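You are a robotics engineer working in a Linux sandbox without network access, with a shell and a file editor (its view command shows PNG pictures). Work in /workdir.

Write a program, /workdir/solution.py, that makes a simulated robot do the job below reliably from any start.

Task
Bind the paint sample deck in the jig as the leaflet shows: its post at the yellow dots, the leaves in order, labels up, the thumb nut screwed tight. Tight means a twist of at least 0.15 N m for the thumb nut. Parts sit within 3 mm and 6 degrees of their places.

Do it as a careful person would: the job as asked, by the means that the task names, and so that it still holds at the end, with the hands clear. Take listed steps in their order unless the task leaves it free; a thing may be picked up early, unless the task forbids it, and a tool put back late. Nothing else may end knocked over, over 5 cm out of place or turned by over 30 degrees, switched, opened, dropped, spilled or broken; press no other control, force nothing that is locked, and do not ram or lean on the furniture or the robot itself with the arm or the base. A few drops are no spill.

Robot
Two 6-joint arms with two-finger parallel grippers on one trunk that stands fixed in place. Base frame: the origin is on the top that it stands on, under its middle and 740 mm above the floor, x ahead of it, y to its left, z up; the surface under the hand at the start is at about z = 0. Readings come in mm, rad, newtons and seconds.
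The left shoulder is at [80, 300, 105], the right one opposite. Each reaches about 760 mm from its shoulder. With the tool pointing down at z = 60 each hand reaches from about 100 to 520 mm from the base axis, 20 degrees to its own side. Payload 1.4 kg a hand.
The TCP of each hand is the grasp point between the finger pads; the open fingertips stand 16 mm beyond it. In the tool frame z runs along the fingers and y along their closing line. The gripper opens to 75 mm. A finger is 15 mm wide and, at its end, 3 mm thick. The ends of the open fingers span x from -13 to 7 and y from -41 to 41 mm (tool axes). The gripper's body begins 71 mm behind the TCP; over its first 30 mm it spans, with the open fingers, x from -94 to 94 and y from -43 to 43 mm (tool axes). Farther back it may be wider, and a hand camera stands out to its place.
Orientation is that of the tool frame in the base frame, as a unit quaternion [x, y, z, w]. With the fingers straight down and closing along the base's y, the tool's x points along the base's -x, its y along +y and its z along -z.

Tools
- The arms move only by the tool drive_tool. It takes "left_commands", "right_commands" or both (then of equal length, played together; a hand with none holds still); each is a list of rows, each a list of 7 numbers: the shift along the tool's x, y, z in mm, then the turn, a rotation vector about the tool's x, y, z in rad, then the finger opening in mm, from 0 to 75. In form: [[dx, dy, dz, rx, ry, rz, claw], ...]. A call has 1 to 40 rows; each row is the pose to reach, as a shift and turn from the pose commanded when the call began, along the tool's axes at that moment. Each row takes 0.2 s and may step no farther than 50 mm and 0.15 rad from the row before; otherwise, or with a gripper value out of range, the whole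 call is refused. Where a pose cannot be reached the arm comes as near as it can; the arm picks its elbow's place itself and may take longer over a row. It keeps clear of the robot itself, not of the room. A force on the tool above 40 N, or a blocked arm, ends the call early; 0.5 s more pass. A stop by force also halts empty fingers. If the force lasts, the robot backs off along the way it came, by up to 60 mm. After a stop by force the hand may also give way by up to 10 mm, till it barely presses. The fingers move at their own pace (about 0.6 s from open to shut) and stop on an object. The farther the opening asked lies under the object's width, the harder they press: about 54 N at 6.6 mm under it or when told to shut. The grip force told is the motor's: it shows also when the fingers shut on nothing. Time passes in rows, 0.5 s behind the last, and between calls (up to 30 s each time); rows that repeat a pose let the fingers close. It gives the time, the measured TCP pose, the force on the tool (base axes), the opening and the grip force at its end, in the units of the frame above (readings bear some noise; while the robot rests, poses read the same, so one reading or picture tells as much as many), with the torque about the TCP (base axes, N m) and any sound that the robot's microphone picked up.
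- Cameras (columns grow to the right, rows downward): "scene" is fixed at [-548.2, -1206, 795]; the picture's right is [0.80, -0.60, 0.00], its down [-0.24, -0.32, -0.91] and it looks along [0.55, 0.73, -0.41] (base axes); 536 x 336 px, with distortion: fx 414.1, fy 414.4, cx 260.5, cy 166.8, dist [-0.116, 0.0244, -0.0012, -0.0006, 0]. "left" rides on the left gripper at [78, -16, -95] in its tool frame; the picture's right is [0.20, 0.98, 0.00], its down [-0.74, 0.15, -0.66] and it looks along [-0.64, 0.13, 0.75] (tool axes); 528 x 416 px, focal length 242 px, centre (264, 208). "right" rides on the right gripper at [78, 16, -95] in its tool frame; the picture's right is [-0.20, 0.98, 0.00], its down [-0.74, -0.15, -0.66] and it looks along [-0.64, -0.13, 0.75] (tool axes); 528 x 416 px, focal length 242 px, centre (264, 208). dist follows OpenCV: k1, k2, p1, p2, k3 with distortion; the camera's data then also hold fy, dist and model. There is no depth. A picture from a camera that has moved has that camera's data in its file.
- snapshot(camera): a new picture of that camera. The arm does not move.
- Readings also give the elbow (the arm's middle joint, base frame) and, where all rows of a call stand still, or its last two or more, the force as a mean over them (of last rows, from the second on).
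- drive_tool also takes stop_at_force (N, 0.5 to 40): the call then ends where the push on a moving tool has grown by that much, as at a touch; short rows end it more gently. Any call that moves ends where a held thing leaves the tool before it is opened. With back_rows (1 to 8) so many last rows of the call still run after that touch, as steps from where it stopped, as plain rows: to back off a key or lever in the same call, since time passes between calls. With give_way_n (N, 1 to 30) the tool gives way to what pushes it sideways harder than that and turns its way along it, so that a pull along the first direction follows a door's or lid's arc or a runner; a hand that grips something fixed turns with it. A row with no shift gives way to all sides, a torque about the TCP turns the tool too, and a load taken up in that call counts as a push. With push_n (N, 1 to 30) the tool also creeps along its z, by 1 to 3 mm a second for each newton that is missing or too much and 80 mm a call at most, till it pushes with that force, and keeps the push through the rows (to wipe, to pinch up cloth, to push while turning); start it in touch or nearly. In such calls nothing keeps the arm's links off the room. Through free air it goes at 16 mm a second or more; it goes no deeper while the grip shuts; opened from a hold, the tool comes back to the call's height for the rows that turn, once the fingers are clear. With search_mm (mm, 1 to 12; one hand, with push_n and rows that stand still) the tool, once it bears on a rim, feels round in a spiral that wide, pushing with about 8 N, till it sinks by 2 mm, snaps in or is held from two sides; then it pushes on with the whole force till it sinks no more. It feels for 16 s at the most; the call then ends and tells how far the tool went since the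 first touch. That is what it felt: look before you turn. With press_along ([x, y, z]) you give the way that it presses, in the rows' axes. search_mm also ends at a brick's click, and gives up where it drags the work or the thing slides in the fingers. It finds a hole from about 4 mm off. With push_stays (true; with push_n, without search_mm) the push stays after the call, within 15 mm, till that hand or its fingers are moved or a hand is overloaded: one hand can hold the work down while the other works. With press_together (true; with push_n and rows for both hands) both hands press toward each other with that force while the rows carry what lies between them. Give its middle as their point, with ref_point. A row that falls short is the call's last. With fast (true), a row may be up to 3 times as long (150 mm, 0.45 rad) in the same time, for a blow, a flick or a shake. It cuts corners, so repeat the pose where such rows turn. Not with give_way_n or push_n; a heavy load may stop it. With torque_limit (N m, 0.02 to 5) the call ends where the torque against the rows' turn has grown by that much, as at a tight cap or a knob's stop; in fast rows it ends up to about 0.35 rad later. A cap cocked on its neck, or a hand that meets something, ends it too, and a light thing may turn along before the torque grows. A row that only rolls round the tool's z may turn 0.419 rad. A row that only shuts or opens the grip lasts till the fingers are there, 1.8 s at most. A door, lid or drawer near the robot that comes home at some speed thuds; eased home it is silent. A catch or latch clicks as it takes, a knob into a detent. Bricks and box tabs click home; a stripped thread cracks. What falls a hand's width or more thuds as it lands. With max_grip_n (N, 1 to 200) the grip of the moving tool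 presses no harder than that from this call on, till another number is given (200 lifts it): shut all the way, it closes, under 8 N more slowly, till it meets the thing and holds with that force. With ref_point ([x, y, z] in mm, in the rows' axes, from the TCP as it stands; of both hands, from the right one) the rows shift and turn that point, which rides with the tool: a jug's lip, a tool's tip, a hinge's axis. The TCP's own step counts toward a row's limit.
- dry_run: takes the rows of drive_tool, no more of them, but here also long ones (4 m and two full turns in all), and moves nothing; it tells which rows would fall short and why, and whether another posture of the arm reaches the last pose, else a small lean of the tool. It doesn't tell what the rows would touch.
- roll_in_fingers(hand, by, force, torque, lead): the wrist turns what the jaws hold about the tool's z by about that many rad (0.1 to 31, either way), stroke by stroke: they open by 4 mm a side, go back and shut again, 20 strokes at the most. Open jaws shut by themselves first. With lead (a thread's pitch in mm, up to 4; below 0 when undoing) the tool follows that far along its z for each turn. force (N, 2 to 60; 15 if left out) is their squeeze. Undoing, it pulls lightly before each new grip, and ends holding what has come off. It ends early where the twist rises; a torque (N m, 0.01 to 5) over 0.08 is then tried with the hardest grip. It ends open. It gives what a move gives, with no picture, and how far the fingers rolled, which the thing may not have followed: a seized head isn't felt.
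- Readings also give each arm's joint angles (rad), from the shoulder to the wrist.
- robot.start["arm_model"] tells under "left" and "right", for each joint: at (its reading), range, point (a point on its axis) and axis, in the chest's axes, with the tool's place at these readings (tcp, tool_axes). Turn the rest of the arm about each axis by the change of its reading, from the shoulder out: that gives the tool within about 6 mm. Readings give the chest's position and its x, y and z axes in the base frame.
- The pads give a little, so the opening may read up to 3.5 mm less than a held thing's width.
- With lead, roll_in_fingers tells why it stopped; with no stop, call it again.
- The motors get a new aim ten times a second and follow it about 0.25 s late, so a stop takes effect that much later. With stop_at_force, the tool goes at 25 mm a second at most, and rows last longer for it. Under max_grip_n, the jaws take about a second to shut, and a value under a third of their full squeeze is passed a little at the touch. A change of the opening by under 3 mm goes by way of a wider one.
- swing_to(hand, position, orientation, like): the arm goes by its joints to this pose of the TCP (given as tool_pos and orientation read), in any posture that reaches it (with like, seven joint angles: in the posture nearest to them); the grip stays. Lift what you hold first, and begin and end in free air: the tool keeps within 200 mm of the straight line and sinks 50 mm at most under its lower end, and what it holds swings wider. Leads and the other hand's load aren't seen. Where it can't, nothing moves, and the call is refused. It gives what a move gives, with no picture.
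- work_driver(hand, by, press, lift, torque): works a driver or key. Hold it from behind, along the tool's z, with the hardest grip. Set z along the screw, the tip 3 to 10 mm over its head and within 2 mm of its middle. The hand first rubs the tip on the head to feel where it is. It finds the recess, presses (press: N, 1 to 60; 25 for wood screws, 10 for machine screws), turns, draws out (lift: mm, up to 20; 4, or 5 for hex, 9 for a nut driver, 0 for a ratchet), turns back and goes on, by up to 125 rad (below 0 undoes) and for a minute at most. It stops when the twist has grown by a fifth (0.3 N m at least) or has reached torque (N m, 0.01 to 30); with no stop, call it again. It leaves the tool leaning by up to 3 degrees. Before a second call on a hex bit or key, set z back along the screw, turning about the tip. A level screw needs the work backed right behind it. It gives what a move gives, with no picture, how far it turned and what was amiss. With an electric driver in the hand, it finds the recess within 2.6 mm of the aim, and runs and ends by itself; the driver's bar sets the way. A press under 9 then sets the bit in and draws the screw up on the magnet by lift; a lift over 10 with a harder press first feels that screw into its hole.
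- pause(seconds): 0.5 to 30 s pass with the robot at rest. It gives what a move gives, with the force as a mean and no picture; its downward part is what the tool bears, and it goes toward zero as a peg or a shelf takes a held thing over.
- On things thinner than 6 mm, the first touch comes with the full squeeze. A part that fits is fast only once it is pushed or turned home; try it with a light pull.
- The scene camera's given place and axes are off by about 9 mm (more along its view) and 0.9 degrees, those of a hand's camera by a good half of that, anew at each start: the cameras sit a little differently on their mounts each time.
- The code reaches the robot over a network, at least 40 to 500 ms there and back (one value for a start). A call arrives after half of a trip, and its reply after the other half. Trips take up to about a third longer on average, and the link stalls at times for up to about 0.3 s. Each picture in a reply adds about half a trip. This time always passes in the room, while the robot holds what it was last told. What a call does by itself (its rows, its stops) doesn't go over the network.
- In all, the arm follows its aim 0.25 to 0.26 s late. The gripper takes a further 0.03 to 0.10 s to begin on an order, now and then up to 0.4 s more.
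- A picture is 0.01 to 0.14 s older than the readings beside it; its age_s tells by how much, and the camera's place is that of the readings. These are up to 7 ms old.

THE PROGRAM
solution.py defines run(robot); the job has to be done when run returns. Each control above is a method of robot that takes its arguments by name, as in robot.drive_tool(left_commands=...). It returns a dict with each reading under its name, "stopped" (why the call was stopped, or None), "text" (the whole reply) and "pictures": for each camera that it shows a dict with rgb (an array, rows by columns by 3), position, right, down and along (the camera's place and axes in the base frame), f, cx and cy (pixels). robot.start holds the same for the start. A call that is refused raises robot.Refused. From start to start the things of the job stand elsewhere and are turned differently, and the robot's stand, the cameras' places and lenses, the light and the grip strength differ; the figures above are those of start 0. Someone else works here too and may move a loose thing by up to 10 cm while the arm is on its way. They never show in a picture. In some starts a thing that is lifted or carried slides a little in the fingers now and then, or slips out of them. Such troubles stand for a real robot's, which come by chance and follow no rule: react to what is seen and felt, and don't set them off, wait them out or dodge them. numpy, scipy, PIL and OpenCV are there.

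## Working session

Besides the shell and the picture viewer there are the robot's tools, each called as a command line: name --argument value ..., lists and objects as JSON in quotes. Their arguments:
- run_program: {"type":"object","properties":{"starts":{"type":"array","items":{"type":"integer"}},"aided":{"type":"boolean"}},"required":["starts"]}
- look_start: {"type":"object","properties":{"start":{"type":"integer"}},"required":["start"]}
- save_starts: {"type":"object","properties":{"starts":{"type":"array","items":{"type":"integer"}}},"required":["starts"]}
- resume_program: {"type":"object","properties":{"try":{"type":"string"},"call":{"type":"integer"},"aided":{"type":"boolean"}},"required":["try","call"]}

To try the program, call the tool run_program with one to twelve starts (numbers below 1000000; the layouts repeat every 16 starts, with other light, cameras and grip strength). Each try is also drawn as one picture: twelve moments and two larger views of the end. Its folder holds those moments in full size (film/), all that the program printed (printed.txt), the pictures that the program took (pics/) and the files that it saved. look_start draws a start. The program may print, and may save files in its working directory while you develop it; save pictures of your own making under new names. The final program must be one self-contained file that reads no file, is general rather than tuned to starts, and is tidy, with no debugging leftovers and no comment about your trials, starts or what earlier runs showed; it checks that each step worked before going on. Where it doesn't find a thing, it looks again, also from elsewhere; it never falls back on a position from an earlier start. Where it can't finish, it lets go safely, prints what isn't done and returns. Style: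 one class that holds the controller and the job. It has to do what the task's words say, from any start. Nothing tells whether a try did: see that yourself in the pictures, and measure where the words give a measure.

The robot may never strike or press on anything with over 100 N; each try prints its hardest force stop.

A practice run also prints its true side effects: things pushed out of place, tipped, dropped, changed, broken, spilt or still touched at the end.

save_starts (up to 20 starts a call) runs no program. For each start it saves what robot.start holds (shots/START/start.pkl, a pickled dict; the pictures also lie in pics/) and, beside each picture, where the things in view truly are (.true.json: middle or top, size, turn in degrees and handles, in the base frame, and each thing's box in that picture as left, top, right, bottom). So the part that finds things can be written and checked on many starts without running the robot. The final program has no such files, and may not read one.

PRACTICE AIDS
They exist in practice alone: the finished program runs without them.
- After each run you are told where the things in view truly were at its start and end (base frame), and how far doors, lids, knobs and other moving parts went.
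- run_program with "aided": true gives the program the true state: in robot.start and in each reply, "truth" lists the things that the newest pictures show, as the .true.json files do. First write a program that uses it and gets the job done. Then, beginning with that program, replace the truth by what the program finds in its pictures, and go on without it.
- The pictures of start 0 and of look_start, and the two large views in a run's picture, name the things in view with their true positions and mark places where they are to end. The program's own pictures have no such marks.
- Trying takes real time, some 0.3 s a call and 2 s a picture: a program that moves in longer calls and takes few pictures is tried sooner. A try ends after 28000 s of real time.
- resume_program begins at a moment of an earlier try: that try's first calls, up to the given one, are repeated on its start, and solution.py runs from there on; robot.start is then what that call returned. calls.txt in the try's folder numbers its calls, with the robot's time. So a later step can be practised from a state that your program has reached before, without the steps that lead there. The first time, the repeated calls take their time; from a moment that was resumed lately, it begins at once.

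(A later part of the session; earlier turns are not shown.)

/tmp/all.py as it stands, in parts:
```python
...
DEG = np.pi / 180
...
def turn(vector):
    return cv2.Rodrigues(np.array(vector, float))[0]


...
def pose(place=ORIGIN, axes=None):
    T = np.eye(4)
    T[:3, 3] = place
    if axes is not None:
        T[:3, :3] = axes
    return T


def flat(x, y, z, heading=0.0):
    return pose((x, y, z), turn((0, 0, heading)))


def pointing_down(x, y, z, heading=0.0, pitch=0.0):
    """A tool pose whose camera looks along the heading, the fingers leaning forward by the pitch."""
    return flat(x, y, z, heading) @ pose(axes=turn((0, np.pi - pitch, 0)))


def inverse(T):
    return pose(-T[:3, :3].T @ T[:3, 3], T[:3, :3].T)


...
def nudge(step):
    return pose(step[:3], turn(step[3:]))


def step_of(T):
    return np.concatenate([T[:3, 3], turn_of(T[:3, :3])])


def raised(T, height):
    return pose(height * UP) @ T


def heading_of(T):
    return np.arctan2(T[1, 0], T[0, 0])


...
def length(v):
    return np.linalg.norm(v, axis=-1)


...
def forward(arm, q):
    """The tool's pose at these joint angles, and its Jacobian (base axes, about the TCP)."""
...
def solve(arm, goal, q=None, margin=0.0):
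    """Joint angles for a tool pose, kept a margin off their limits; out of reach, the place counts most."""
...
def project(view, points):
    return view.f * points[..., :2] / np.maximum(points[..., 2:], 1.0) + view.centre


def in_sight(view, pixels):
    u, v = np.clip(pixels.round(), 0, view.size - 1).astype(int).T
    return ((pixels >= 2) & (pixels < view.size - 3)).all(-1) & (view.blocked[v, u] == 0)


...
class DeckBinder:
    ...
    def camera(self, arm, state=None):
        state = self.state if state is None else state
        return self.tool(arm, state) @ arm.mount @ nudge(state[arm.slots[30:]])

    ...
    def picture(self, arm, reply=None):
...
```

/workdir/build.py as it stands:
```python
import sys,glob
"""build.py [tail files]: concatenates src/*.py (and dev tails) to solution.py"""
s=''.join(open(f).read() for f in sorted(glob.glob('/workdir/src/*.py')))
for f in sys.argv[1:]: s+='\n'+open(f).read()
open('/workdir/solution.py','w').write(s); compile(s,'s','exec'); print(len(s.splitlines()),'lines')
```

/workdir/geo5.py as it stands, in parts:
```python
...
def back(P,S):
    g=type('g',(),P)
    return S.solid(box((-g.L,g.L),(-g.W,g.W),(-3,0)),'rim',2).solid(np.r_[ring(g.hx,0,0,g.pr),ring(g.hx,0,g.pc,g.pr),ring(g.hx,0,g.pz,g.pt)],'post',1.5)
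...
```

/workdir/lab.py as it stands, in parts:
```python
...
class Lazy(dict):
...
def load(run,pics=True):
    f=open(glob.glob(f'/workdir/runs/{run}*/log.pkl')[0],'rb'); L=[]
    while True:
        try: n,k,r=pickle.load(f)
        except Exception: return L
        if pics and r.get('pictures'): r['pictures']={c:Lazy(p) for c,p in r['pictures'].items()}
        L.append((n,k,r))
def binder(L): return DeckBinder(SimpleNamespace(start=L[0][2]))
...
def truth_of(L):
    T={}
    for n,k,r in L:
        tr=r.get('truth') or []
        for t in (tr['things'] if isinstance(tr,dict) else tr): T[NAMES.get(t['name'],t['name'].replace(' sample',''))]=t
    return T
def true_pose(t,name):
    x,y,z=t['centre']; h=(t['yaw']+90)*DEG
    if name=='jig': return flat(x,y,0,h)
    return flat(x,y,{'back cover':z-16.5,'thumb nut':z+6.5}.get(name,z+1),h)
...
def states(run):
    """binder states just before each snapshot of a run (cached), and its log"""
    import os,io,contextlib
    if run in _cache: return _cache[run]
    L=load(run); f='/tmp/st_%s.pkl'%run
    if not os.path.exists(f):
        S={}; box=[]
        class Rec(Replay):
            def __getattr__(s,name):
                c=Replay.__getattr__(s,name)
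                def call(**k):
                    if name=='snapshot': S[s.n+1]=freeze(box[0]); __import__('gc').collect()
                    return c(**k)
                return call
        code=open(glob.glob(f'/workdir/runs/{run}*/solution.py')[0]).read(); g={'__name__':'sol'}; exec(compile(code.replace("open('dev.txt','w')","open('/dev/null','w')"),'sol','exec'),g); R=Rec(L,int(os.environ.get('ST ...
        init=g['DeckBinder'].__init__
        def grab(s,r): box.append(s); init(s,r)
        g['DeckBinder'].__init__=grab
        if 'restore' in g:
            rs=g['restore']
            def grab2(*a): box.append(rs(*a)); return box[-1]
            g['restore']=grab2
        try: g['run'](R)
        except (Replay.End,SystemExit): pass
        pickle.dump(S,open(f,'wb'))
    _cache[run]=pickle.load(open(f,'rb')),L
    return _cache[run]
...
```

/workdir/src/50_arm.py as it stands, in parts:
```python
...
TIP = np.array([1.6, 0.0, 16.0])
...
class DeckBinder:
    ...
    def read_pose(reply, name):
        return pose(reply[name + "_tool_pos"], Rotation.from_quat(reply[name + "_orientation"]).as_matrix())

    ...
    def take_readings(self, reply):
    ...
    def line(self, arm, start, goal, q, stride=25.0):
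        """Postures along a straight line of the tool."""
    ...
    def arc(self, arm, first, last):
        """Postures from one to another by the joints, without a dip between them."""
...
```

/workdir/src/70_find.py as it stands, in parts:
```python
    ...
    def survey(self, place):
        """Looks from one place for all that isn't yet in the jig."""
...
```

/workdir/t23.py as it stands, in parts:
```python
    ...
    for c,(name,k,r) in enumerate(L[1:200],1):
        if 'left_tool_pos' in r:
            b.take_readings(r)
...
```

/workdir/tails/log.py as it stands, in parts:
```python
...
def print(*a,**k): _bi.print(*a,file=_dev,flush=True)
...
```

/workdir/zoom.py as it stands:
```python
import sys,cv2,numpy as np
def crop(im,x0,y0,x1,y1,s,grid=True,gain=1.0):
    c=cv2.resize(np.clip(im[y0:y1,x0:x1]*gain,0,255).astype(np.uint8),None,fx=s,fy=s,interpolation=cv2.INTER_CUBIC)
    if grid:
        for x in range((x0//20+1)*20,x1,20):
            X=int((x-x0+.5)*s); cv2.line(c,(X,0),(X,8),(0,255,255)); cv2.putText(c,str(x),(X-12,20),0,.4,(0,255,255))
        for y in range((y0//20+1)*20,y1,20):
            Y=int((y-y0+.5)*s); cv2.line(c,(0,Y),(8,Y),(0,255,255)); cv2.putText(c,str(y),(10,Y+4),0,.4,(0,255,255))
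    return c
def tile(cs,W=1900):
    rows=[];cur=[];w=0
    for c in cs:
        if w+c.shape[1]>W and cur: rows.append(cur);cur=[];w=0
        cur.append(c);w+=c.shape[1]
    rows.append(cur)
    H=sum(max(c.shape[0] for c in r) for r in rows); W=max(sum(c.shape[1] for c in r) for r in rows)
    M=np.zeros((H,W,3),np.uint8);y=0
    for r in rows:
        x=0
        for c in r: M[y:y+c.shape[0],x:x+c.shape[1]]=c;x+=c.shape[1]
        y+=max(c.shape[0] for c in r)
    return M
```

```bash
cd /workdir && cat > t31.py <<'E'
from lab import *
# t31.py run name: all snapshots of a run in a montage with the true place of a thing
run,name=sys.argv[1:3]; L=load(run); b=binder(L); T=truth_of(L)
for x in b.arms: b.picture(x,L[0][2])
ims=[]
for c,(n,k,r) in enumerate(L):
    if 'left_tool_pos' in r: b.take_readings(r)
    if n=='snapshot':
        arm=b.arms[k['camera']=='right']; v=b.picture(arm,r); P=inverse(b.camera(arm))@true_pose(T[name],name)
        u=project(v,P[:3,3])
        if P[2,3]>10 and (u>-20).all() and (u<v.size+20).all():
            im=(255*(v.rgb.clip(0,255)[...,::-1]/255)**.8).astype(np.uint8).copy(); cv2.circle(im,tuple(u.astype(int)),30,(0,0,255),1); im=im[::-1,::-1].copy(); cv2.putText(im,str(c),(5,25),0,.8,(0,255,255),2); ims.append(im)
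while len(ims)%3: ims.append(0*ims[0])
cv2.imwrite(sys.argv[3] if len(sys.argv)>3 else 'v/a.png',np.vstack([np.hstack(ims[i:i+3]) for i in range(0,len(ims),3)]))
E
timeout 100 python3 t31.py 024_start320 "back cover" v/a.png; timeout 100 python3 t31.py 024_start335 "thumb nut" v/b.png;  timeout 100 python3 t31.py 024_start329 "thumb nut" v/c.png
```

```text
(no output)
```

View /workdir/v/a.png

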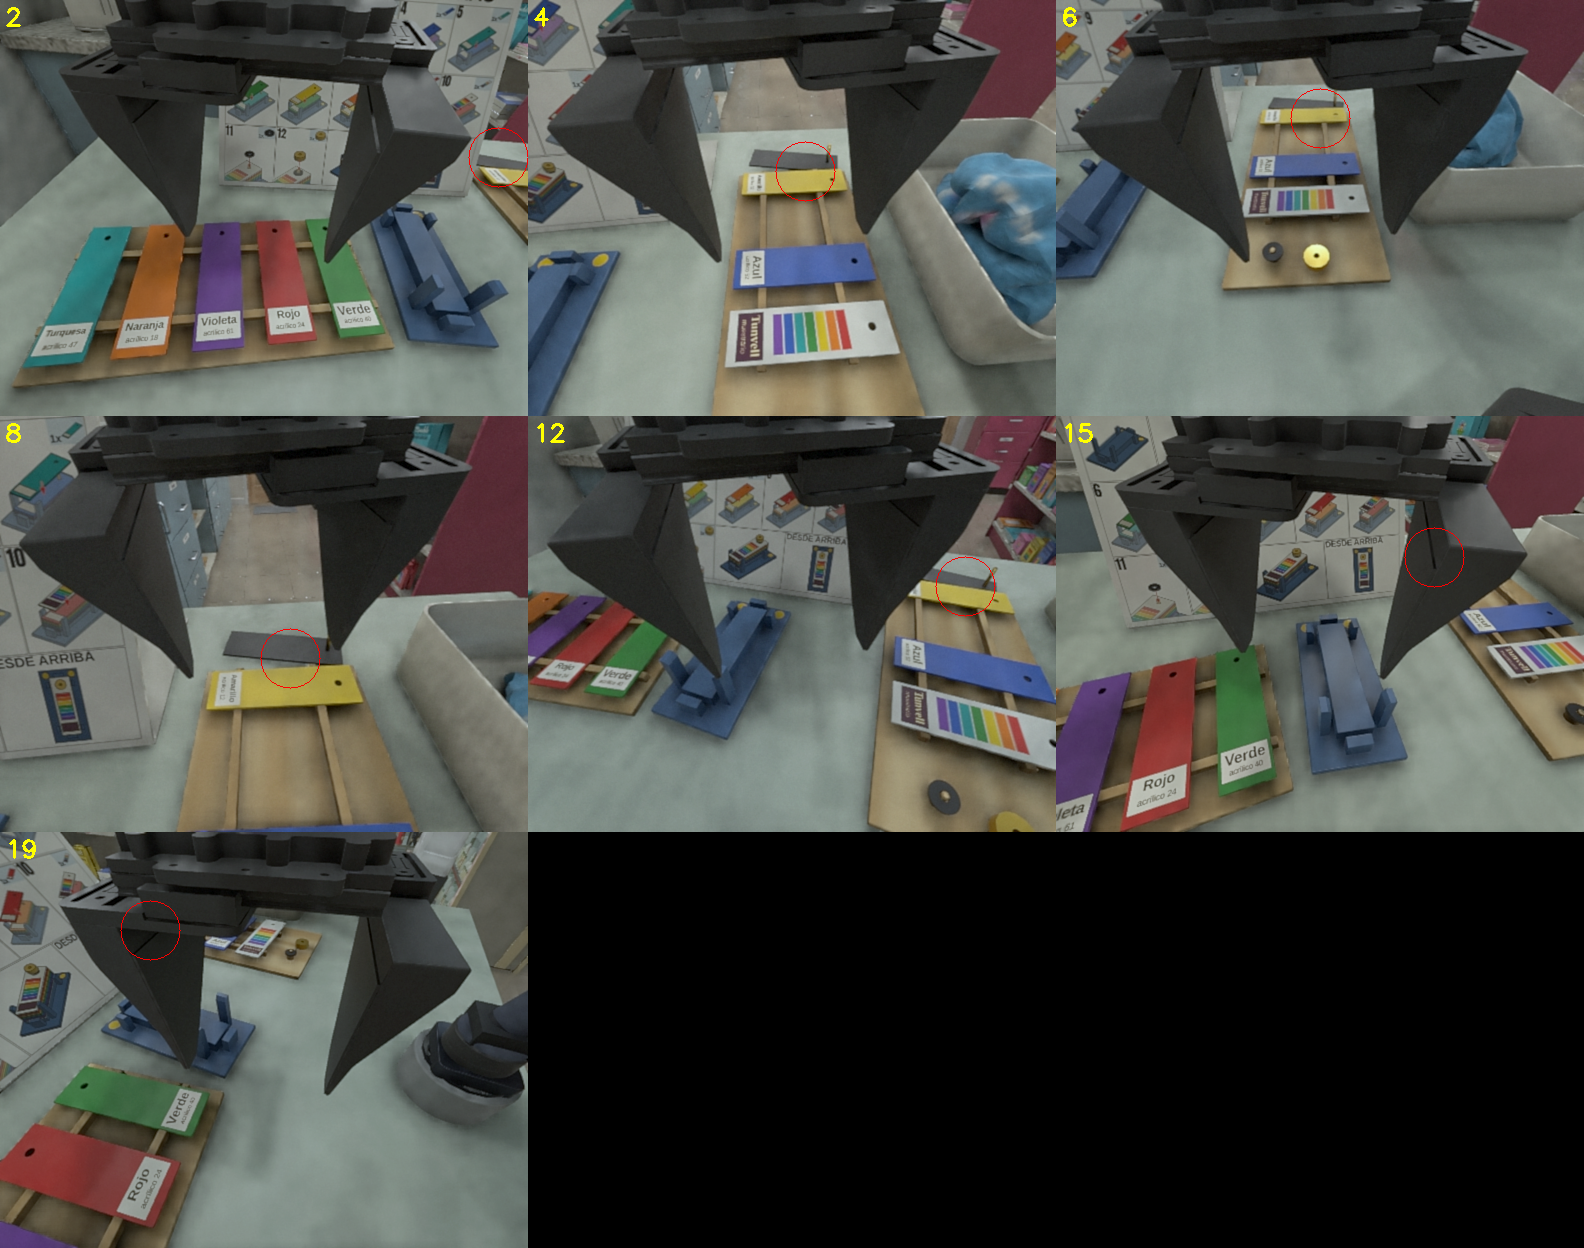

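View /workdir/v/b.png

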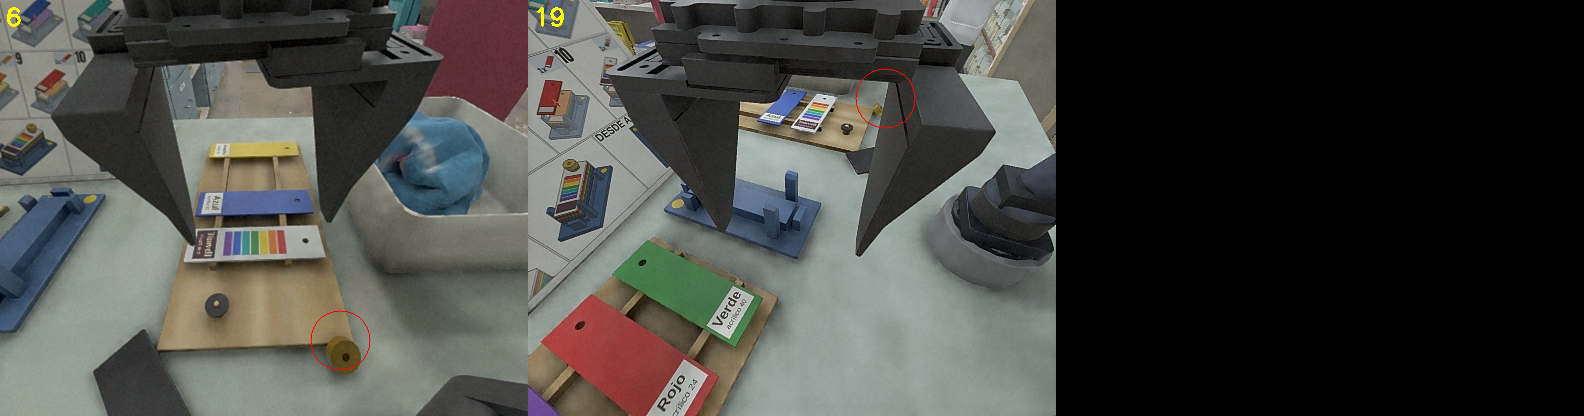

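```bash
cd /workdir && timeout 100 python3 t22.py 024_start320:4:back 024_start320:8:back 024_start335:6:thumb 024_start329:6:thumb 024_start329:10:thumb | cut -c1-170; cat t21.py
```

```text
024_start320:4:back
   [ 606. -201.   19.] -99 5 241 0.69 0.5 1.0 0.195 [array([0.21, 0.45], dtype=float32), array([0.38, 0.4 ], dtype=float32), array([-0.09,  0.15], dtype=float32)]
   [ 606. -201.   19.] -99 5 241 0.7 0.49 1.0 0.199 [array([0.21, 0.45], dtype=float32), array([0.37, 0.4 ], dtype=float32), array([-0.09,  0.15], dtype=float32)]
   [ 606. -201.   19.] -99 5 241 0.7 0.5 1.0 0.199 [array([0.21, 0.45], dtype=float32), array([0.38, 0.4 ], dtype=float32), array([-0.09,  0.15], dtype=float32)]
   [ 606. -201.   19.] -99 5 241 0.7 0.5 1.0 0.197 [array([0.21, 0.45], dtype=float32), array([0.38, 0.4 ], dtype=float32), array([-0.09,  0.15], dtype=float32)]
   [ 606. -201.   19.] -99 5 241 0.7 0.5 1.0 0.197 [array([0.21, 0.45], dtype=float32), array([0.37, 0.4 ], dtype=float32), array([-0.09,  0.15], dtype=float32)]
   [ 606. -201.   19.] -99 5 241 0.69 0.5 1.0 0.195 [array([0.21, 0.45], dtype=float32), array([0.38, 0.4 ], dtype=float32), array([-0.09,  0.15], dtype=float32)]
   [ 606. -201.   19.] -99 5 241 0.7 0.5 1.0 0.197 [array([0.21, 0.45], dtype=float32), array([0.38, 0.4 ], dtype=float32), array([-0.09,  0.15], dtype=float32)]
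False False
024_start320:8:back
   [ 606. -209.   13.] -99 4 185 0.76 0.76 0.79 0.309 [array([0.26, 0.42], dtype=float32), array([0.33, 0.35], dtype=float32), array([0.  , 0.02], dtype=float32)]
False False
024_start335:6:thumb
   [ 252. -225.   24.] 144 70 69 0.57 0.47 1.0 0.125 [array([0.17, 0.55], dtype=float32), array([0.31, 0.45], dtype=float32)]
   [ 145. -288.    7.] 59 27 68 0.57 0.31 1.0 0.084 [array([-0.13,  0.55], dtype=float32), array([0.43, 0.45], dtype=float32)]
   [ 251. -225.   26.] 144 71 69 0.61 0.45 1.0 0.14 [array([0.16, 0.55], dtype=float32), array([0.29, 0.45], dtype=float32)]
   [ 252. -225.   24.] 151 70 69 0.57 0.43 1.0 0.114 [array([0.16, 0.55], dtype=float32), array([0.26, 0.45], dtype=float32)]
   [ 250. -225.   26.] 144 71 69 0.61 0.46 1.0 0.141 [array([0.16, 0.55], dtype=float32), array([0.29, 0.45], dtype=float32)]
   [ 252. -225.   24.] 145 70 69 0.58 0.46 1.0 0.128 [array([0.17, 0.55], dtype=float32), array([0.29, 0.45], dtype=float32)]
   [ 251. -223.   26.] 154 76 69 0.58 0.41 1.0 0.114 [array([0.14, 0.55], dtype=float32), array([0.27, 0.45], dtype=float32)]
   [ 252. -225.   24.] 139 70 69 0.58 0.45 1.0 0.125 [array([0.15, 0.55], dtype=float32), array([0.3 , 0.45], dtype=float32)]
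False False
024_start329:6:thumb
   [ 256. -305.    7.] 6 25 69 0.54 0.83 0.97 0.193 [array([0.41, 0.55], dtype=float32), array([0.4 , 0.42], dtype=float32)]
   [ 316. -220.   13.] -55 70 69 0.61 0.52 1.0 0.161 [array([0.13, 0.55], dtype=float32), array([0.39, 0.45], dtype=float32)]
   [ 255. -304.    9.] 5 25 69 0.58 0.81 0.98 0.225 [array([0.39, 0.55], dtype=float32), array([0.4 , 0.43], dtype=float32)]
   [ 257. -304.    4.] -1 17 69 0.54 0.78 0.96 0.18 [array([0.35, 0.55], dtype=float32), array([0.39, 0.41], dtype=float32)]
   [ 258. -307.    7.] 7 37 69 0.8 0.65 0.97 0.318 [array([0.45, 0.55], dtype=float32), array([0.18, 0.42], dtype=float32)]
   [ 317. -220.   12.] -57 70 69 0.58 0.52 1.0 0.145 [array([0.12, 0.55], dtype=float32), array([0.4 , 0.45], dtype=float32)]
   [ 318. -220.   10.] -50 70 69 0.58 0.5 1.0 0.139 [array([0.12, 0.55], dtype=float32), array([0.37, 0.45], dtype=float32)]
   [ 317. -220.   12.] -56 70 69 0.62 0.53 1.0 0.17 [array([0.12, 0.55], dtype=float32), array([0.4 , 0.45], dtype=float32)]
   [ 318. -220.   11.] -58 70 70 0.57 0.53 1.0 0.143 [array([0.12, 0.55], dtype=float32), array([0.41, 0.45], dtype=float32)]
   [ 317. -219.   12.] -37 78 69 0.68 0.37 1.0 0.143 [array([0.11, 0.55], dtype=float32), array([0.27, 0.45], dtype=float32)]
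   [ 317. -221.   11.] -58 70 69 0.64 0.52 1.0 0.177 [array([0.13, 0.55], dtype=float32), array([0.39, 0.45], dtype=float32)]
True [ 261. -311.   12.]
024_start329:10:thumb
False False
from lab import *
# spot() on the first survey pictures of all whole runs: hits, misses and false finds
import collections,gc
C=collections.Counter(); half=int(sys.argv[1])
runs=[d.split('/')[-1] for d in sorted(glob.glob('runs/*_start*')) if glob.glob(d+'/log.pkl')][half::2]
for run in runs:
    try:
        L=load(run)
        if 'arm_model' not in L[0][2] or L[0][2]['time_s']>0: continue
    except Exception: continue
    lay=int(run.split('start')[1])%16; tr={}
    for f in glob.glob(f'shots/{lay}/**/*.true.json',recursive=True):
        d=json.load(open(f)); tr.update({NAMES.get(t['name'],t['name'].replace(' sample','')):t for t in (d['things'] if isinstance(d,dict) else d)})
    b=binder(L)
    for a in b.arms: b.picture(a,L[0][2])
    n=0
    for c,(name,k,r) in enumerate(L[1:260],1):
        if 'left_tool_pos' in r:
            b.take_readings(r)
            if min(a.width for a in b.arms)<20: break
        if name!='snapshot' or k['camera']=='scene': continue
        arm=b.arms[k['camera']=='right']
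        if b.tool(arm)[2,3]<110: continue
        n+=1
        if n>9: break
        t2=truth_of(L[:c+1]); tr.update(t2); v=b.picture(arm,r); st=b.state.copy(),b.spread.copy()
        for t in (b.jig,b.back,b.washer,b.nut,b.parts[1+c%8]):
            ok=b.spot(v,t); P=b.placed(t) if ok else None; t.base=None; b.state,b.spread=st[0].copy(),st[1].copy()
            if t.name not in tr: C['unknown',ok]+=1; continue
            T=true_pose(tr[t.name],t.name); tc=inverse(b.camera(arm)); vis=colour_score(v,t.probes,(tc@T)[None])[1][0]>0.9 and length((tc@T)[:3,3])<(320 if t.round else 420)
            key=t.name.split()[-1] if t is not b.back else 'back'
            if ok and (length((P-T)[:2,3])>25 or (not t.round and abs(wrap(heading_of(P)-heading_of(T)))>.4)): C[key,'false']+=1; print('FALSE',run,c,t.name,P[:3,3].round(),round(tilt_of(P)/DEG),round(heading_of(P)/DEG),T[:3,3].round(),round(heading_of(T)/DEG),flush=True)
            elif ok: C[key,'hit']+=1
            elif vis: C[key,'miss']+=1; print('miss',run,c,t.name,round(length((tc@T)[:3,3])),flush=True)
print(sorted(C.items()))
```

View /workdir/v/c.png

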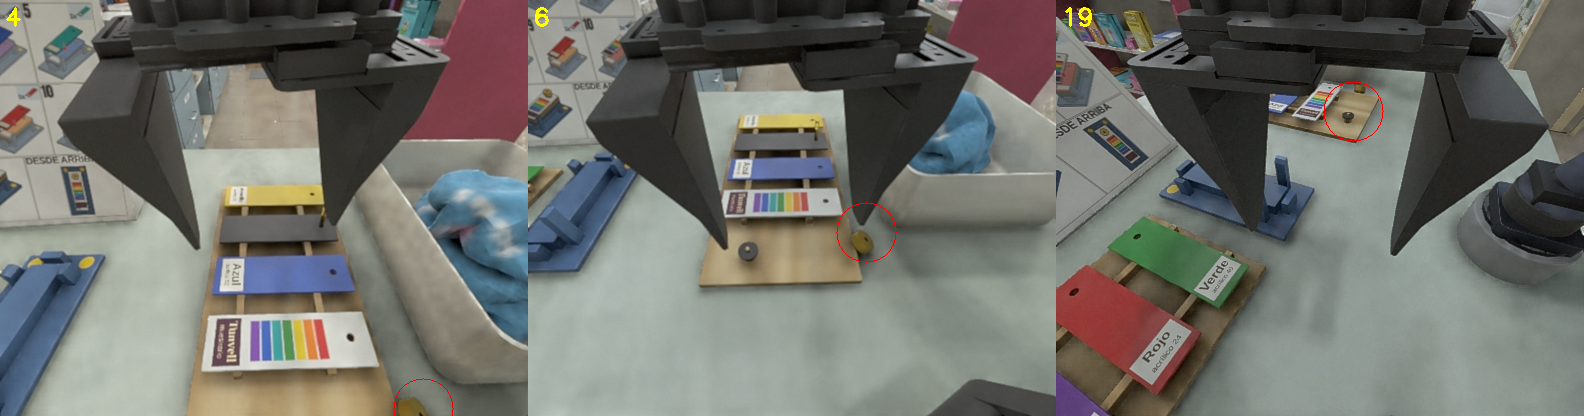

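```bash
cd /workdir && grep "dry" runs/024_start327/dev.txt | sed 's/[0-9]\+/N/g' | sort | uniq -c | sort -rn | head; cat > t32.py <<'E'
from lab import *
run=sys.argv[1]; L=load(run); b=binder(L)
for c,(n,k,r) in enumerate(L):
    if 'left_tool_pos' in r: b.take_readings(r); last=r
    if n=='dry_run' and int(sys.argv[2])<=c<=int(sys.argv[3]):
        nm=list(k)[0][:-9]; rows=k[nm+'_commands']; T0=b.read_pose(last,nm); T=T0@nudge(np.array(rows[-1][:6])); t=r['text']
        print(c,nm,len(rows),T[:3,3].round(),round(heading_of(T)/DEG%360-180),(T[:2,2]).round(2),'OK' if 'every row' in t else t[:int(sys.argv[4])])
E
timeout 100 python3 t32.py 024_start327 20 60 110 | awk 'NR%3==1'; timeout 100 python3 t32.py 024_start327 148 160 400
```

```text
     74   dry (row N: the arm would meet the robot's body; short by N.N mm and N.N rad; no clear postu
     31   dry (row N: the arm would meet the robot's body; short by N.N mm and N.N rad; no clear postur
     22   dry (row N: the arm would meet the robot's body; short by N.N mm and N.N rad; no clear post
      2   dry (row N: the arm would meet the robot's body; short by N.N mm and N.N rad; another postur
      2   dry (row N: joint N at its end (N is at the shoulder); short by N.N mm and N.N rad; another
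      1   dry (row N: the arm would meet the robot's body; short by N.N mm and N.N rad; no clear posture
      1   dry (row N: joint N at its end (N is at the shoulder); short by N.N mm and N.N rad; anothe
20 left 6 [268. 374.  25.] 2 [ 0.19 -0.02] OK
23 right 8 [ 193. -187.   28.] 40 [0.23 0.24] right hand would fall short: row 6, 7, 8 (row 6: the arm would meet the robot's body; short by 9.0 mm and 0.01
26 right 8 [ 192. -188.   28.] 40 [0.29 0.3 ] right hand would fall short: row 5, 6, 7, 8 (row 5: the arm would meet the robot's body; short by 6.0 mm and 0
29 right 11 [ 169. -237.   21.] 1 [0.34 0.  ] right hand would fall short: row 11 (row 11: the arm would meet the robot's body; short by 21.0 mm and 0.0 rad
32 right 8 [ 168. -239.   21.] 43 [0.29 0.11] right hand would fall short: row 5, 6, 7, 8 (row 5: the arm would meet the robot's body; short by 8.0 mm and 0
35 right 6 [ 168. -240.   21.] 83 [0.18 0.16] right hand would fall short: row 4, 5, 6 (row 4: the arm would meet the robot's body; short by 19.0 mm and 0.0
38 right 12 [ 168. -237.   21.] -20 [ 0.41 -0.08] right hand would fall short: row 10, 11, 12 (row 10: the arm would meet the robot's body; short by 4.0 mm and 
41 right 7 [ 167. -241.   21.] 64 [0.28 0.22] right hand would fall short: row 4, 5, 6, 7 (row 4: the arm would meet the robot's body; short by 4.0 mm and 0
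44 right 7 [ 169. -243.   21.] 123 [0.02 0.2 ] right hand would fall short: row 5, 6, 7 (row 5: the arm would meet the robot's body; short by 28.0 mm and 0.0
47 right 8 [ 166. -241.   20.] 44 [0.4  0.23] right hand would fall short: row 4, 5, 6, 7, 8 (row 4: the arm would meet the robot's body; short by 10.0 mm a
50 right 7 [ 166. -242.   21.] 65 [0.31 0.3 ] right hand would fall short: row 4, 5, 6, 7 (row 4: the arm would meet the robot's body; short by 4.0 mm and 0
53 right 10 [ 164. -240.   20.] 24 [0.53 0.16] right hand would fall short: row 5, 6, 7, 8, 9, 10 (row 5: the arm would meet the robot's body; short by 9.0 m
56 right 14 [ 168. -236.   20.] -42 [ 0.43 -0.21] right hand would fall short: row 11, 12, 13, 14 (row 11: the arm would meet the robot's body; short by 3.0 mm 
59 right 6 [ 167. -244.   21.] 86 [0.2  0.41] right hand would fall short: row 3, 4, 5, 6 (row 3: the arm would meet the robot's body; short by 4.0 mm and 0
148 right 9 [ 169. -242.   21.] 161 [0.08 0.01] right hand would fall short: row 5, 6, 7, 8, 9 (row 5: the arm would meet the robot's body; short by 6.0 mm and 0.122 rad; no clear posture reaches the last pose from here)
149 right 12 [ 168. -237.   21.] -20 [ 0.41 -0.08] right hand would fall short: row 10, 11, 12 (row 10: the arm would meet the robot's body; short by 4.0 mm and 0.0 rad; no clear posture reaches the last pose from here; it does with the tool turned by [-0.105, 0.227, -0.07] rad about the base axes)
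150 right 7 [ 168. -238.   21.] 62 [0.2  0.06] right hand would fall short: row 5, 6, 7 (row 5: the arm would meet the robot's body; short by 27.0 mm and 0.0 rad; no clear posture reaches the last pose from here; it does with the tool turned by [-0.157, 0.506, 0.0] rad about the base axes)
151 right 11 [ 171. -237.   22.] 1 [ 0.17 -0.01] OK
```

```bash
cd /workdir && cat > tails/k2.py <<'E'
def run(robot):
    R=robot; b=DeckBinder(R); arm=b.arms[1]
    b.take_readings(R.swing_to(hand='right',position=[230,-300,130],orientation=[0,1,0,0])); arm.lag=np.zeros(6)
    out=[]
    for r in (97,120):
      for lean in (20,10,0,-10,-20,-30,-40):
        for side in (0,25):
          s=''
          for h in range(-180,180,30):
            T=flat(60+r,-300,3)@pose(axes=turn((side*DEG,0,0))@turn((0,-lean*DEG,0)))@pointing_down(0,0,0,h*DEG)@pose(-TIP)
            q=solve(arm,T,None,DEG); m=step_of(inverse(T)@forward(arm,q)[0])
            if length(m[:3])>1.5 or length(m[3:])>.5*DEG: s+='    .'; continue
            q0=solve(arm,raised(T,70),q,DEG); back=inverse(forward(arm,arm.q)[0])
            ps=b.arc(arm,arm.q,q0)[::2]+[solve(arm,raised(T,z),q,DEG) for z in (70,35,0)]
            t=R.dry_run(right_commands=[[*map(float,step_of(back@forward(arm,p)[0])),45.] for p in ps])['text']
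            s+='   ok' if 'every row' in t else '%5s'%(('B' if 'body' in t else 'J' if 'joint' in t else '?')+t.split('short by ')[1].split('.')[0]+('*' if 'another' in t else ''))
          print(r,'%3d %2d'%(lean,side),s,np.round(q/DEG))
    print(arm.low/DEG,arm.high/DEG,arm.point)
E
python3 build.py tails/log.py tails/k2.py
```

```text
1437 lines
```

run_program --starts '[335]' --aided true

```text
start 335: the program ran to its end; ended at 25 s after 258 calls; force stops 0; side effects: none; picture: runs/025_start335/film.png
truly, at the start (base frame, mm): binding jig middle [280.0, 50.0, 31.0], turned -90.0 degrees; back cover middle [109.0, -143.0, 23.0], turned 131.0 degrees; purple sample leaf middle [281.0, 307.0, 20.0], turned -94.0 degrees; blue sample leaf middle [335.0, -213.0, 20.0], turned -180.0 degrees; teal sample leaf middle [290.0, 443.0, 20.0], turned -94.0 degrees; green sample leaf middle [273.0, 172.0, 20.0], turned -94.0 degrees; yellow sample leaf middle [471.0, -213.0, 20.0], turned -180.0 degrees; orange sample leaf middle [286.0, 375.0, 20.0], turned -94.0 degrees; red sample leaf middle [277.0, 239.0, 20.0], turned -94.0 degrees; front cover middle [267.0, -213.0, 20.0], turned -180.0 degrees; thumb nut middle [156.0, -284.0, 10.0], turned -141.0 degrees; cover board middle [335.0, -213.0, 12.0], turned -180.0 degrees; leaf board middle [281.0, 307.0, 9.0], turned -94.0 degrees; blue printed t-shirt middle [365.0, -437.0, 37.0], its own corners (two of the hem, then the upper outer ends) [[285.0, -445.0, 6.0], [358.0, -429.0, 5.0], [411.0, -537.0, 5.0], [309.0, -367.0, 5.0]], the middle of its top edge [457.0, -461.0, 6.0], 20% lying open; sample deck leaflet middle [506.0, 159.0, 133.0], turned -87.0 degrees; shirt tub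 middle [370.0, -450.0, 45.0], turned -90.0 degrees
truly, at the end (base frame, mm): binding jig middle [280.0, 50.0, 31.0], turned -90.0 degrees; back cover middle [109.0, -143.0, 23.0], turned 131.0 degrees; purple sample leaf middle [281.0, 307.0, 20.0], turned -94.0 degrees; blue sample leaf middle [335.0, -213.0, 20.0], turned -180.0 degrees; teal sample leaf middle [290.0, 443.0, 20.0], turned -94.0 degrees; green sample leaf middle [273.0, 172.0, 20.0], turned -94.0 degrees; yellow sample leaf middle [471.0, -213.0, 20.0], turned -180.0 degrees; orange sample leaf middle [286.0, 375.0, 20.0], turned -94.0 degrees; red sample leaf middle [277.0, 239.0, 20.0], turned -94.0 degrees; front cover middle [267.0, -213.0, 20.0], turned -180.0 degrees; black washer middle [197.0, -178.0, 20.0], turned -180.0 degrees; thumb nut middle [156.0, -284.0, 10.0], turned -141.0 degrees; leaf board middle [281.0, 307.0, 9.0], turned -94.0 degrees; sample deck leaflet middle [506.0, 159.0, 133.0], turned -87.0 degrees; cover board middle [335.0, -213.0, 12.0], turned -180.0 degrees; blue printed t-shirt middle [365.0, -437.0, 37.0], its own corners (two of the hem, then the upper outer ends) [[285.0, -445.0, 6.0], [358.0, -429.0, 5.0], [411.0, -537.0, 5.0], [309.0, -367.0, 5.0]], the middle of its top edge [457.0, -461.0, 6.0], 20% lying open
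```

```bash
cd /workdir && cat runs/025*/dev.txt
```

```text
97  20  0     .   B9   B7   B9   B3  B37  B23  B25  B18  B10   B8   B9 [ 96. -68. 165.  85. 110. -53.]
97  20 25     .   B7  B10  B11   B6  B14  B17  B37   B6    .    .    . [  23.  -87.  163.   83.   89. -117.]
97  10  0     .   B3   B9   B4  B11   B4   B7  B21  B12   B5   B9   B2 [  41.  -67.  161.   78.   97. -109.]
97  10 25     .   B3   B5   B7   B8  B15  B15  B20   B5   B6    .    . [  25.  -87.  163.   84.   90. -117.]
97   0  0     .    .   B3   B9   B7   B9   B7   B5   B8   B9   B2    . [  31.  -53.  158.   74.   93. -117.]
97   0 25     .   B2   B9   B6   B4  B15   B6  B26  B10  B10    .    . [  24.  -71.  161.   78.   89. -117.]
97 -10  0     .    .   B3   B5   B5   ok   B3  B23   B4   B5   B2    . [  29.  -38.  154.   72.   92. -117.]
97 -10 25     .   B1   B2  B10   ok  B35  B22   ok   B8   B4    .    . [  22.  -55.  158.   73.   89. -117.]
97 -20  0     .    .   B6  B10   ok   ok  B13  B35   ok   B9   B5    . [  26.  -25.  150.   72.   91. -117.]
97 -20 25     .   B5  B3*  B7*   ok  B15  B30   ok  B6*   B8    .    . [  20.  -39.  154.   71.   88. -117.]
97 -30  0     .    .   B9  B7*   ok   ok   ok   ok   ok  B4*   B8    . [  23.  -12.  145.   74.   89. -117.]
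97 -30 25     .   B9  B5*  B4*   ok   ok   ok   ok   ok  B6*    .    . [  18.  -25.  149.   71.   87. -117.]
97 -40  0     .    .  B4*  B2*   ok   ok   ok   ok   ok   ok  B3*    . [  21.   -0.  139.   77.   88. -117.]
97 -40 25     .  B4*   ok   ok   ok   ok   ok   ok   ok   ok    .    . [  16.  -11.  144.   73.   86. -117.]
120  20  0     .   B2   B6   B8   B5   B7  B20  B15   B6   B9   B6   B6 [  48.  -74.  165.   75.  105. -104.]
120  20 25     .   B6   B6   B3   B3   B3  B17  B10   B3   B8    .    . [  21.  -87.  166.   76.   91. -117.]
120  10  0     .    .   B3   B3  B36  B22   B8   B9  B37   B3   B2    . [  32.  -59.  161.   70.   98. -117.]
120  10 25     .   B4   B2   B3   ok   B8  B11 B36*   B2   B2    .    . [  21.  -77.  164.   72.   91. -117.]
120   0  0     .    .   B8  B35   ok   ok  B34  B28  B7*  B31   B1    . [  29.  -44.  157.   67.   96. -117.]
120   0 25     .   B5   B3 B20*   ok  B15  B32   ok  B15  B33    .    . [  19.  -60.  161.   68.   90. -117.]
120 -10  0     .    .  B35   ok   ok   ok   B7  B35   ok   ok  B35    . [  26.  -30.  152.   68.   94. -117.]
120 -10 25     .   B1   B4   ok   ok   B9  B31   ok   ok   ok    .    . [  18.  -44.  156.   66.   89. -117.]
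120 -20  0     .    .   ok   ok   ok   ok   ok   ok   ok   ok  B32    . [  23.  -18.  146.   70.   92. -117.]
120 -20 25     .   B3   ok   ok   ok   ok   ok   ok   ok   ok    .    . [  16.  -30.  151.   67.   88. -117.]
120 -30  0     .    .   ok   ok   ok   ok   ok   ok   ok   ok   ok    . [  21.   -6.  140.   73.   91. -117.]
120 -30 25     .   ok   ok   ok   ok   ok   ok   ok   ok   ok    .    . [  15.  -17.  145.   69.   87. -117.]
120 -40  0     .    .   ok   ok   ok   ok   ok   ok   ok   ok   ok    . [  18.    5.  134.   77.   89. -117.]
120 -40 25     .   ok   ok   ok   ok   ok   ok   ok   ok   ok    .    . [  13.   -4.  138.   73.   86. -117.]
[-148.  -88.   25.  -88.    2. -118.] [173. 118. 175.  88. 178. 118.] [[  60.  -300.1   64. ]
 [  80.  -299.9  104.9]
 [ 190.8 -298.9  344.6]
 [ 441.9 -296.7  367.9]
 [ 480.7 -296.4  293.6]
 [ 440.9 -296.5  258.7]]
```

```bash
cd /workdir && cat > t33.py <<'E'
from lab import *
# cache of survey views (before any grip) with truth
out=[]
for d in sorted(glob.glob('runs/02[0-9]_start*')+glob.glob('runs/01[5-9]_start*')):
    run=d.split('/')[-1]
    try:
        L=load(run)
        if 'arm_model' not in L[0][2] or L[0][2]['time_s']>0 or len(L)<3: continue
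    except Exception: continue
    keep=[L[0]]; n=0
    for name,k,r in L[1:60]:
        if 'left_tool_pos' in r and min(r['left_width'],r['right_width'])<60: break
        if name!='dry_run': keep.append((name,k,r))
    tr=truth_of(keep)
    if 'thumb nut' not in tr and 'back cover' not in tr: continue
    pk=lambda r:{**r,'pictures':{c:dict(p.items()) for c,p in r['pictures'].items()}} if r.get('pictures') else r
    out.append((run,[(a,b,pk(c)) for a,b,c in keep],tr)); print(run,len(keep),'thumb nut' in tr and tr['thumb nut']['centre'])
pickle.dump(out,open('/tmp/survey.pkl','wb'))
E
timeout 300 python3 t33.py | tr '\n' ';'
cat >> lab.py <<'E'
def surveys():
    """(run, call, binder, view, truth) for all cached survey pictures"""
    for run,L,tr in pickle.load(open('/tmp/survey.pkl','rb')):
        for n,k,r in L:
            if r.get('pictures'): r['pictures']={c:Lazy(p) for c,p in r['pictures'].items()}
        b=binder(L)
        for a in b.arms: b.picture(a,L[0][2])
        for c,(n,k,r) in enumerate(L):
            if 'left_tool_pos' in r: b.take_readings(r)
            if n=='snapshot':
                st=b.state.copy(),b.spread.copy(); yield run,c,b,b.picture(b.arms[k['camera']=='right'],r),tr
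                b.state,b.spread=st
                for t in b.things: t.base=None
E
cat > t34.py <<'E'
from lab import *
ims=[]
for run,c,b,v,tr in surveys():
    if 'thumb nut' not in tr: continue
    P=inverse(b.camera(v.arm))@true_pose(tr['thumb nut'],'thumb nut'); u=project(v,P[:3,3])
    if length(P[:3,3])>330 or not in_sight(v,u[None])[0]: continue
    x,y=u.astype(int); pad=cv2.copyMakeBorder(v.rgb,60,60,60,60,0)[y+15:y+105,x+15:x+105]
    h,s,val=cv2.split(cv2.cvtColor(cv2.GaussianBlur(pad,(0,0),.7),cv2.COLOR_RGB2HSV)); m=(h>25)&(h<80)&(s>.15)
    im=cv2.resize(pad[::-1,::-1,::-1].clip(0,255).astype(np.uint8),(150,150),interpolation=cv2.INTER_CUBIC); cv2.putText(im,run[1:3]+run[9:]+':%d'%c,(2,12),0,.4,(255,255,255),1)
    pl=np.zeros((150,100,3),np.uint8); H=np.histogram2d(1-s[m],h[m],(50,33),((0,1),(25,75)))[0]; pl=cv2.resize((np.log1p(H)*70).clip(0,255).astype(np.uint8),(100,150),interpolation=cv2.INTER_NEAREST)[...,None].repeat(3,2)
    cv2.line(pl,(32,0),(32,87),(0,0,255)); cv2.line(pl,(32,87),(100,87),(0,0,255)); ims.append(np.hstack([im,pl]))
print(len(ims)); ims=ims[-42:]
while len(ims)%6: ims.append(0*ims[0])
cv2.imwrite('v/a.png',np.vstack([np.hstack(ims[i:i+6]) for i in range(0,len(ims),6)]))
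E
timeout 500 python3 t34.py
```

```text
022_start208 9 [239.0, -223.0, 15.0];022_start212 56 [247.0, -248.0, 15.0];022_start214 9 [234.0, -284.0, 15.0];022_start215 11 [168.0, -242.0, 15.0];022_start217 5 [261.0, -306.0, 10.0];022_start219 7 [246.0, -275.0, 15.0];023_start320 5 False;023_start324 7 [247.0, -248.0, 15.0];023_start327 11 [168.0, -242.0, 15.0];023_start329 5 [261.0, -306.0, 10.0];023_start331 5 [246.0, -275.0, 15.0];023_start335 12 [156.0, -284.0, 10.0];024_start320 20 [239.0, -223.0, 15.0];024_start322 7 [223.0, -243.0, 15.0];024_start323 9 [226.0, -261.0, 15.0];024_start324 11 [247.0, -248.0, 15.0];024_start325 7 [189.0, -270.0, 15.0];024_start327 11 [168.0, -242.0, 15.0];024_start328 7 [245.0, -357.0, 7.0];024_start329 20 [261.0, -306.0, 10.0];024_start330 11 [220.0, -308.0, 8.0];024_start331 9 [246.0, -275.0, 15.0];024_start334 11 [263.0, -236.0, 15.0];024_start335 20 [156.0, -284.0, 10.0];35
```

View /workdir/v/a.png

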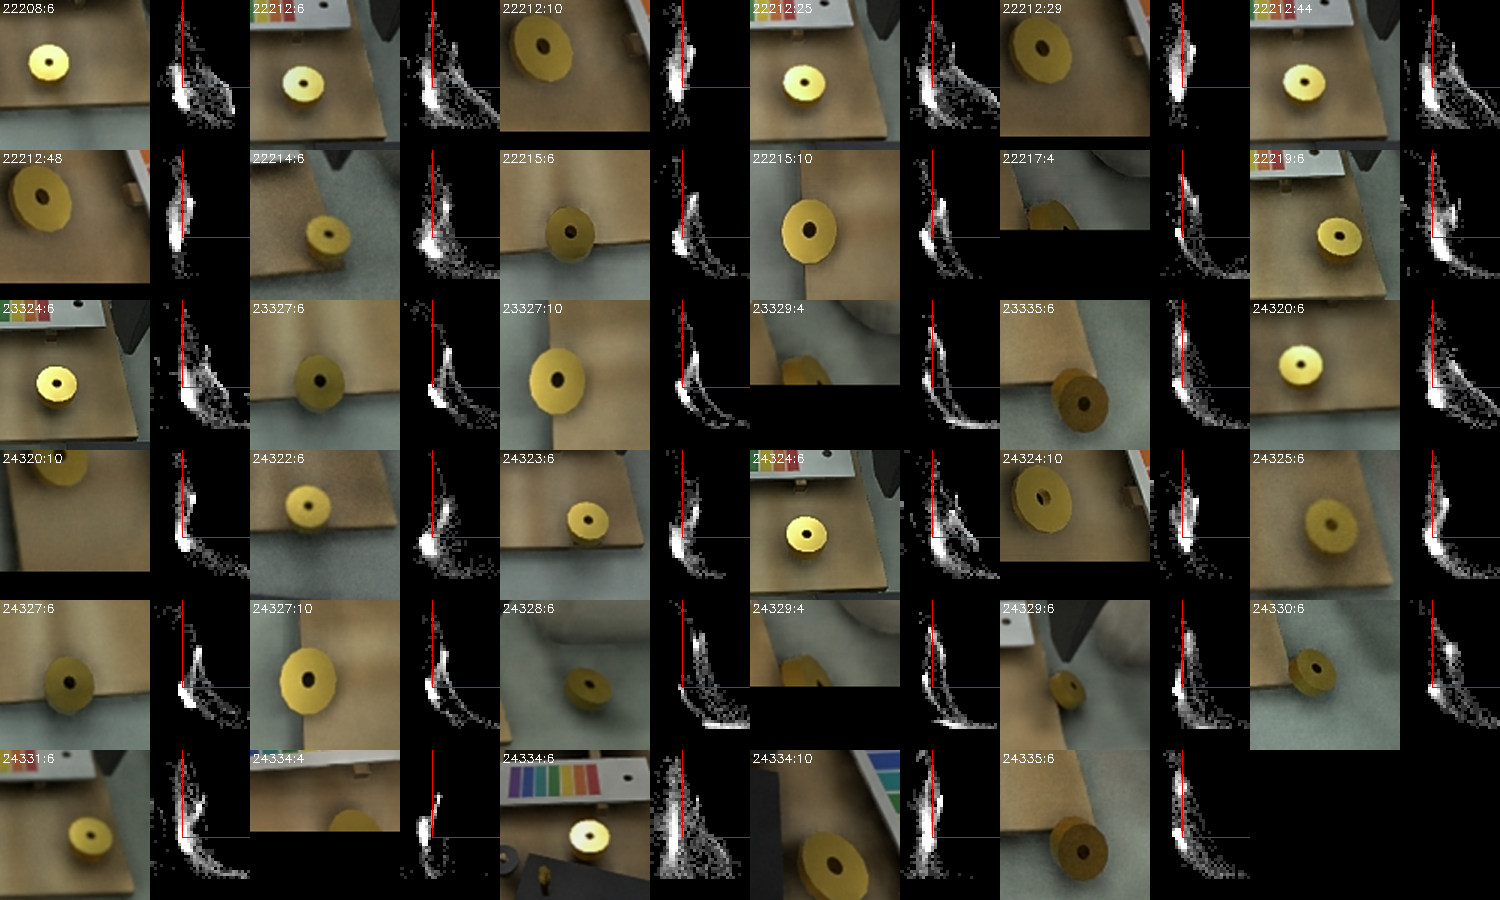

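```bash
cd /workdir && head -20 /tmp/e6.py; cat ed.py; cp -r src old/src_025
```

```text
import sys,glob; sys.path.insert(0,'/workdir')
from ed import *
def S(a,b,n=1):
    fs=[f.split('/')[-1] for f in sorted(glob.glob('/workdir/src/*.py')) if a in open(f).read()]; assert fs,a
    for f in fs[:1 if n==1 else None]: sub(f,a,b,n)
def B(a,b,new):
    fs=[f.split('/')[-1] for f in sorted(glob.glob('/workdir/src/*.py')) if a in open(f).read()]; assert fs,a; between(fs[0],a,b,new)
S('(0, 270, 250, 165, -15)','(0, 230, 255, 170, -10)')
S('np.min([x - 220, -333 - y, -z - 0.3 * y], axis=0)','np.min([x - 222, -330 - y, 100 - z], axis=0)')
S('''    return np.r_[hand_shape(width).point, box(np.linspace(-94, 94, 20), np.linspace(-43, 43, 9), (-71,))]''',
'''    return np.r_[hand_shape(width).point, box(np.linspace(-94, 94, 20), np.linspace(-43, 43, 9), (-71,)),
                 box(np.linspace(-70, 8, 7), (-70, -55, 55, 70), (-58,))]''')
# friction grows with the shoulder's load
S('np.array([0.21, 0.68, 0.54, 0.35, 0.39, 0.32])','np.array([0.24, 0.6, 0.5, 0.32, 0.32, 0.31])')
B('    def follow(self, arm','    def send(','''    @staticmethod
    def loads(arm, q):
        """How much more than usual each joint's friction is: the shoulder's grows with the reach."""
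        return np.array([1, 0.1 + abs(forward(arm, q)[1][2, 1]) / 320, 1, 1, 1, 1])

    def follow(self, arm, postures, width=None, touching=False, **options):
def sub(f,a,b,n=1):
    f='/workdir/src/'+f; s=open(f).read(); assert s.count(a)>=1,(f,a); open(f,'w').write(s.replace(a,b) if n==0 else s.replace(a,b,n))
def between(f,a,b,new):
    f='/workdir/src/'+f; s=open(f).read(); i=s.index(a); j=s.index(b,i) if b else len(s); open(f,'w').write(s[:i]+new+s[j:])
```

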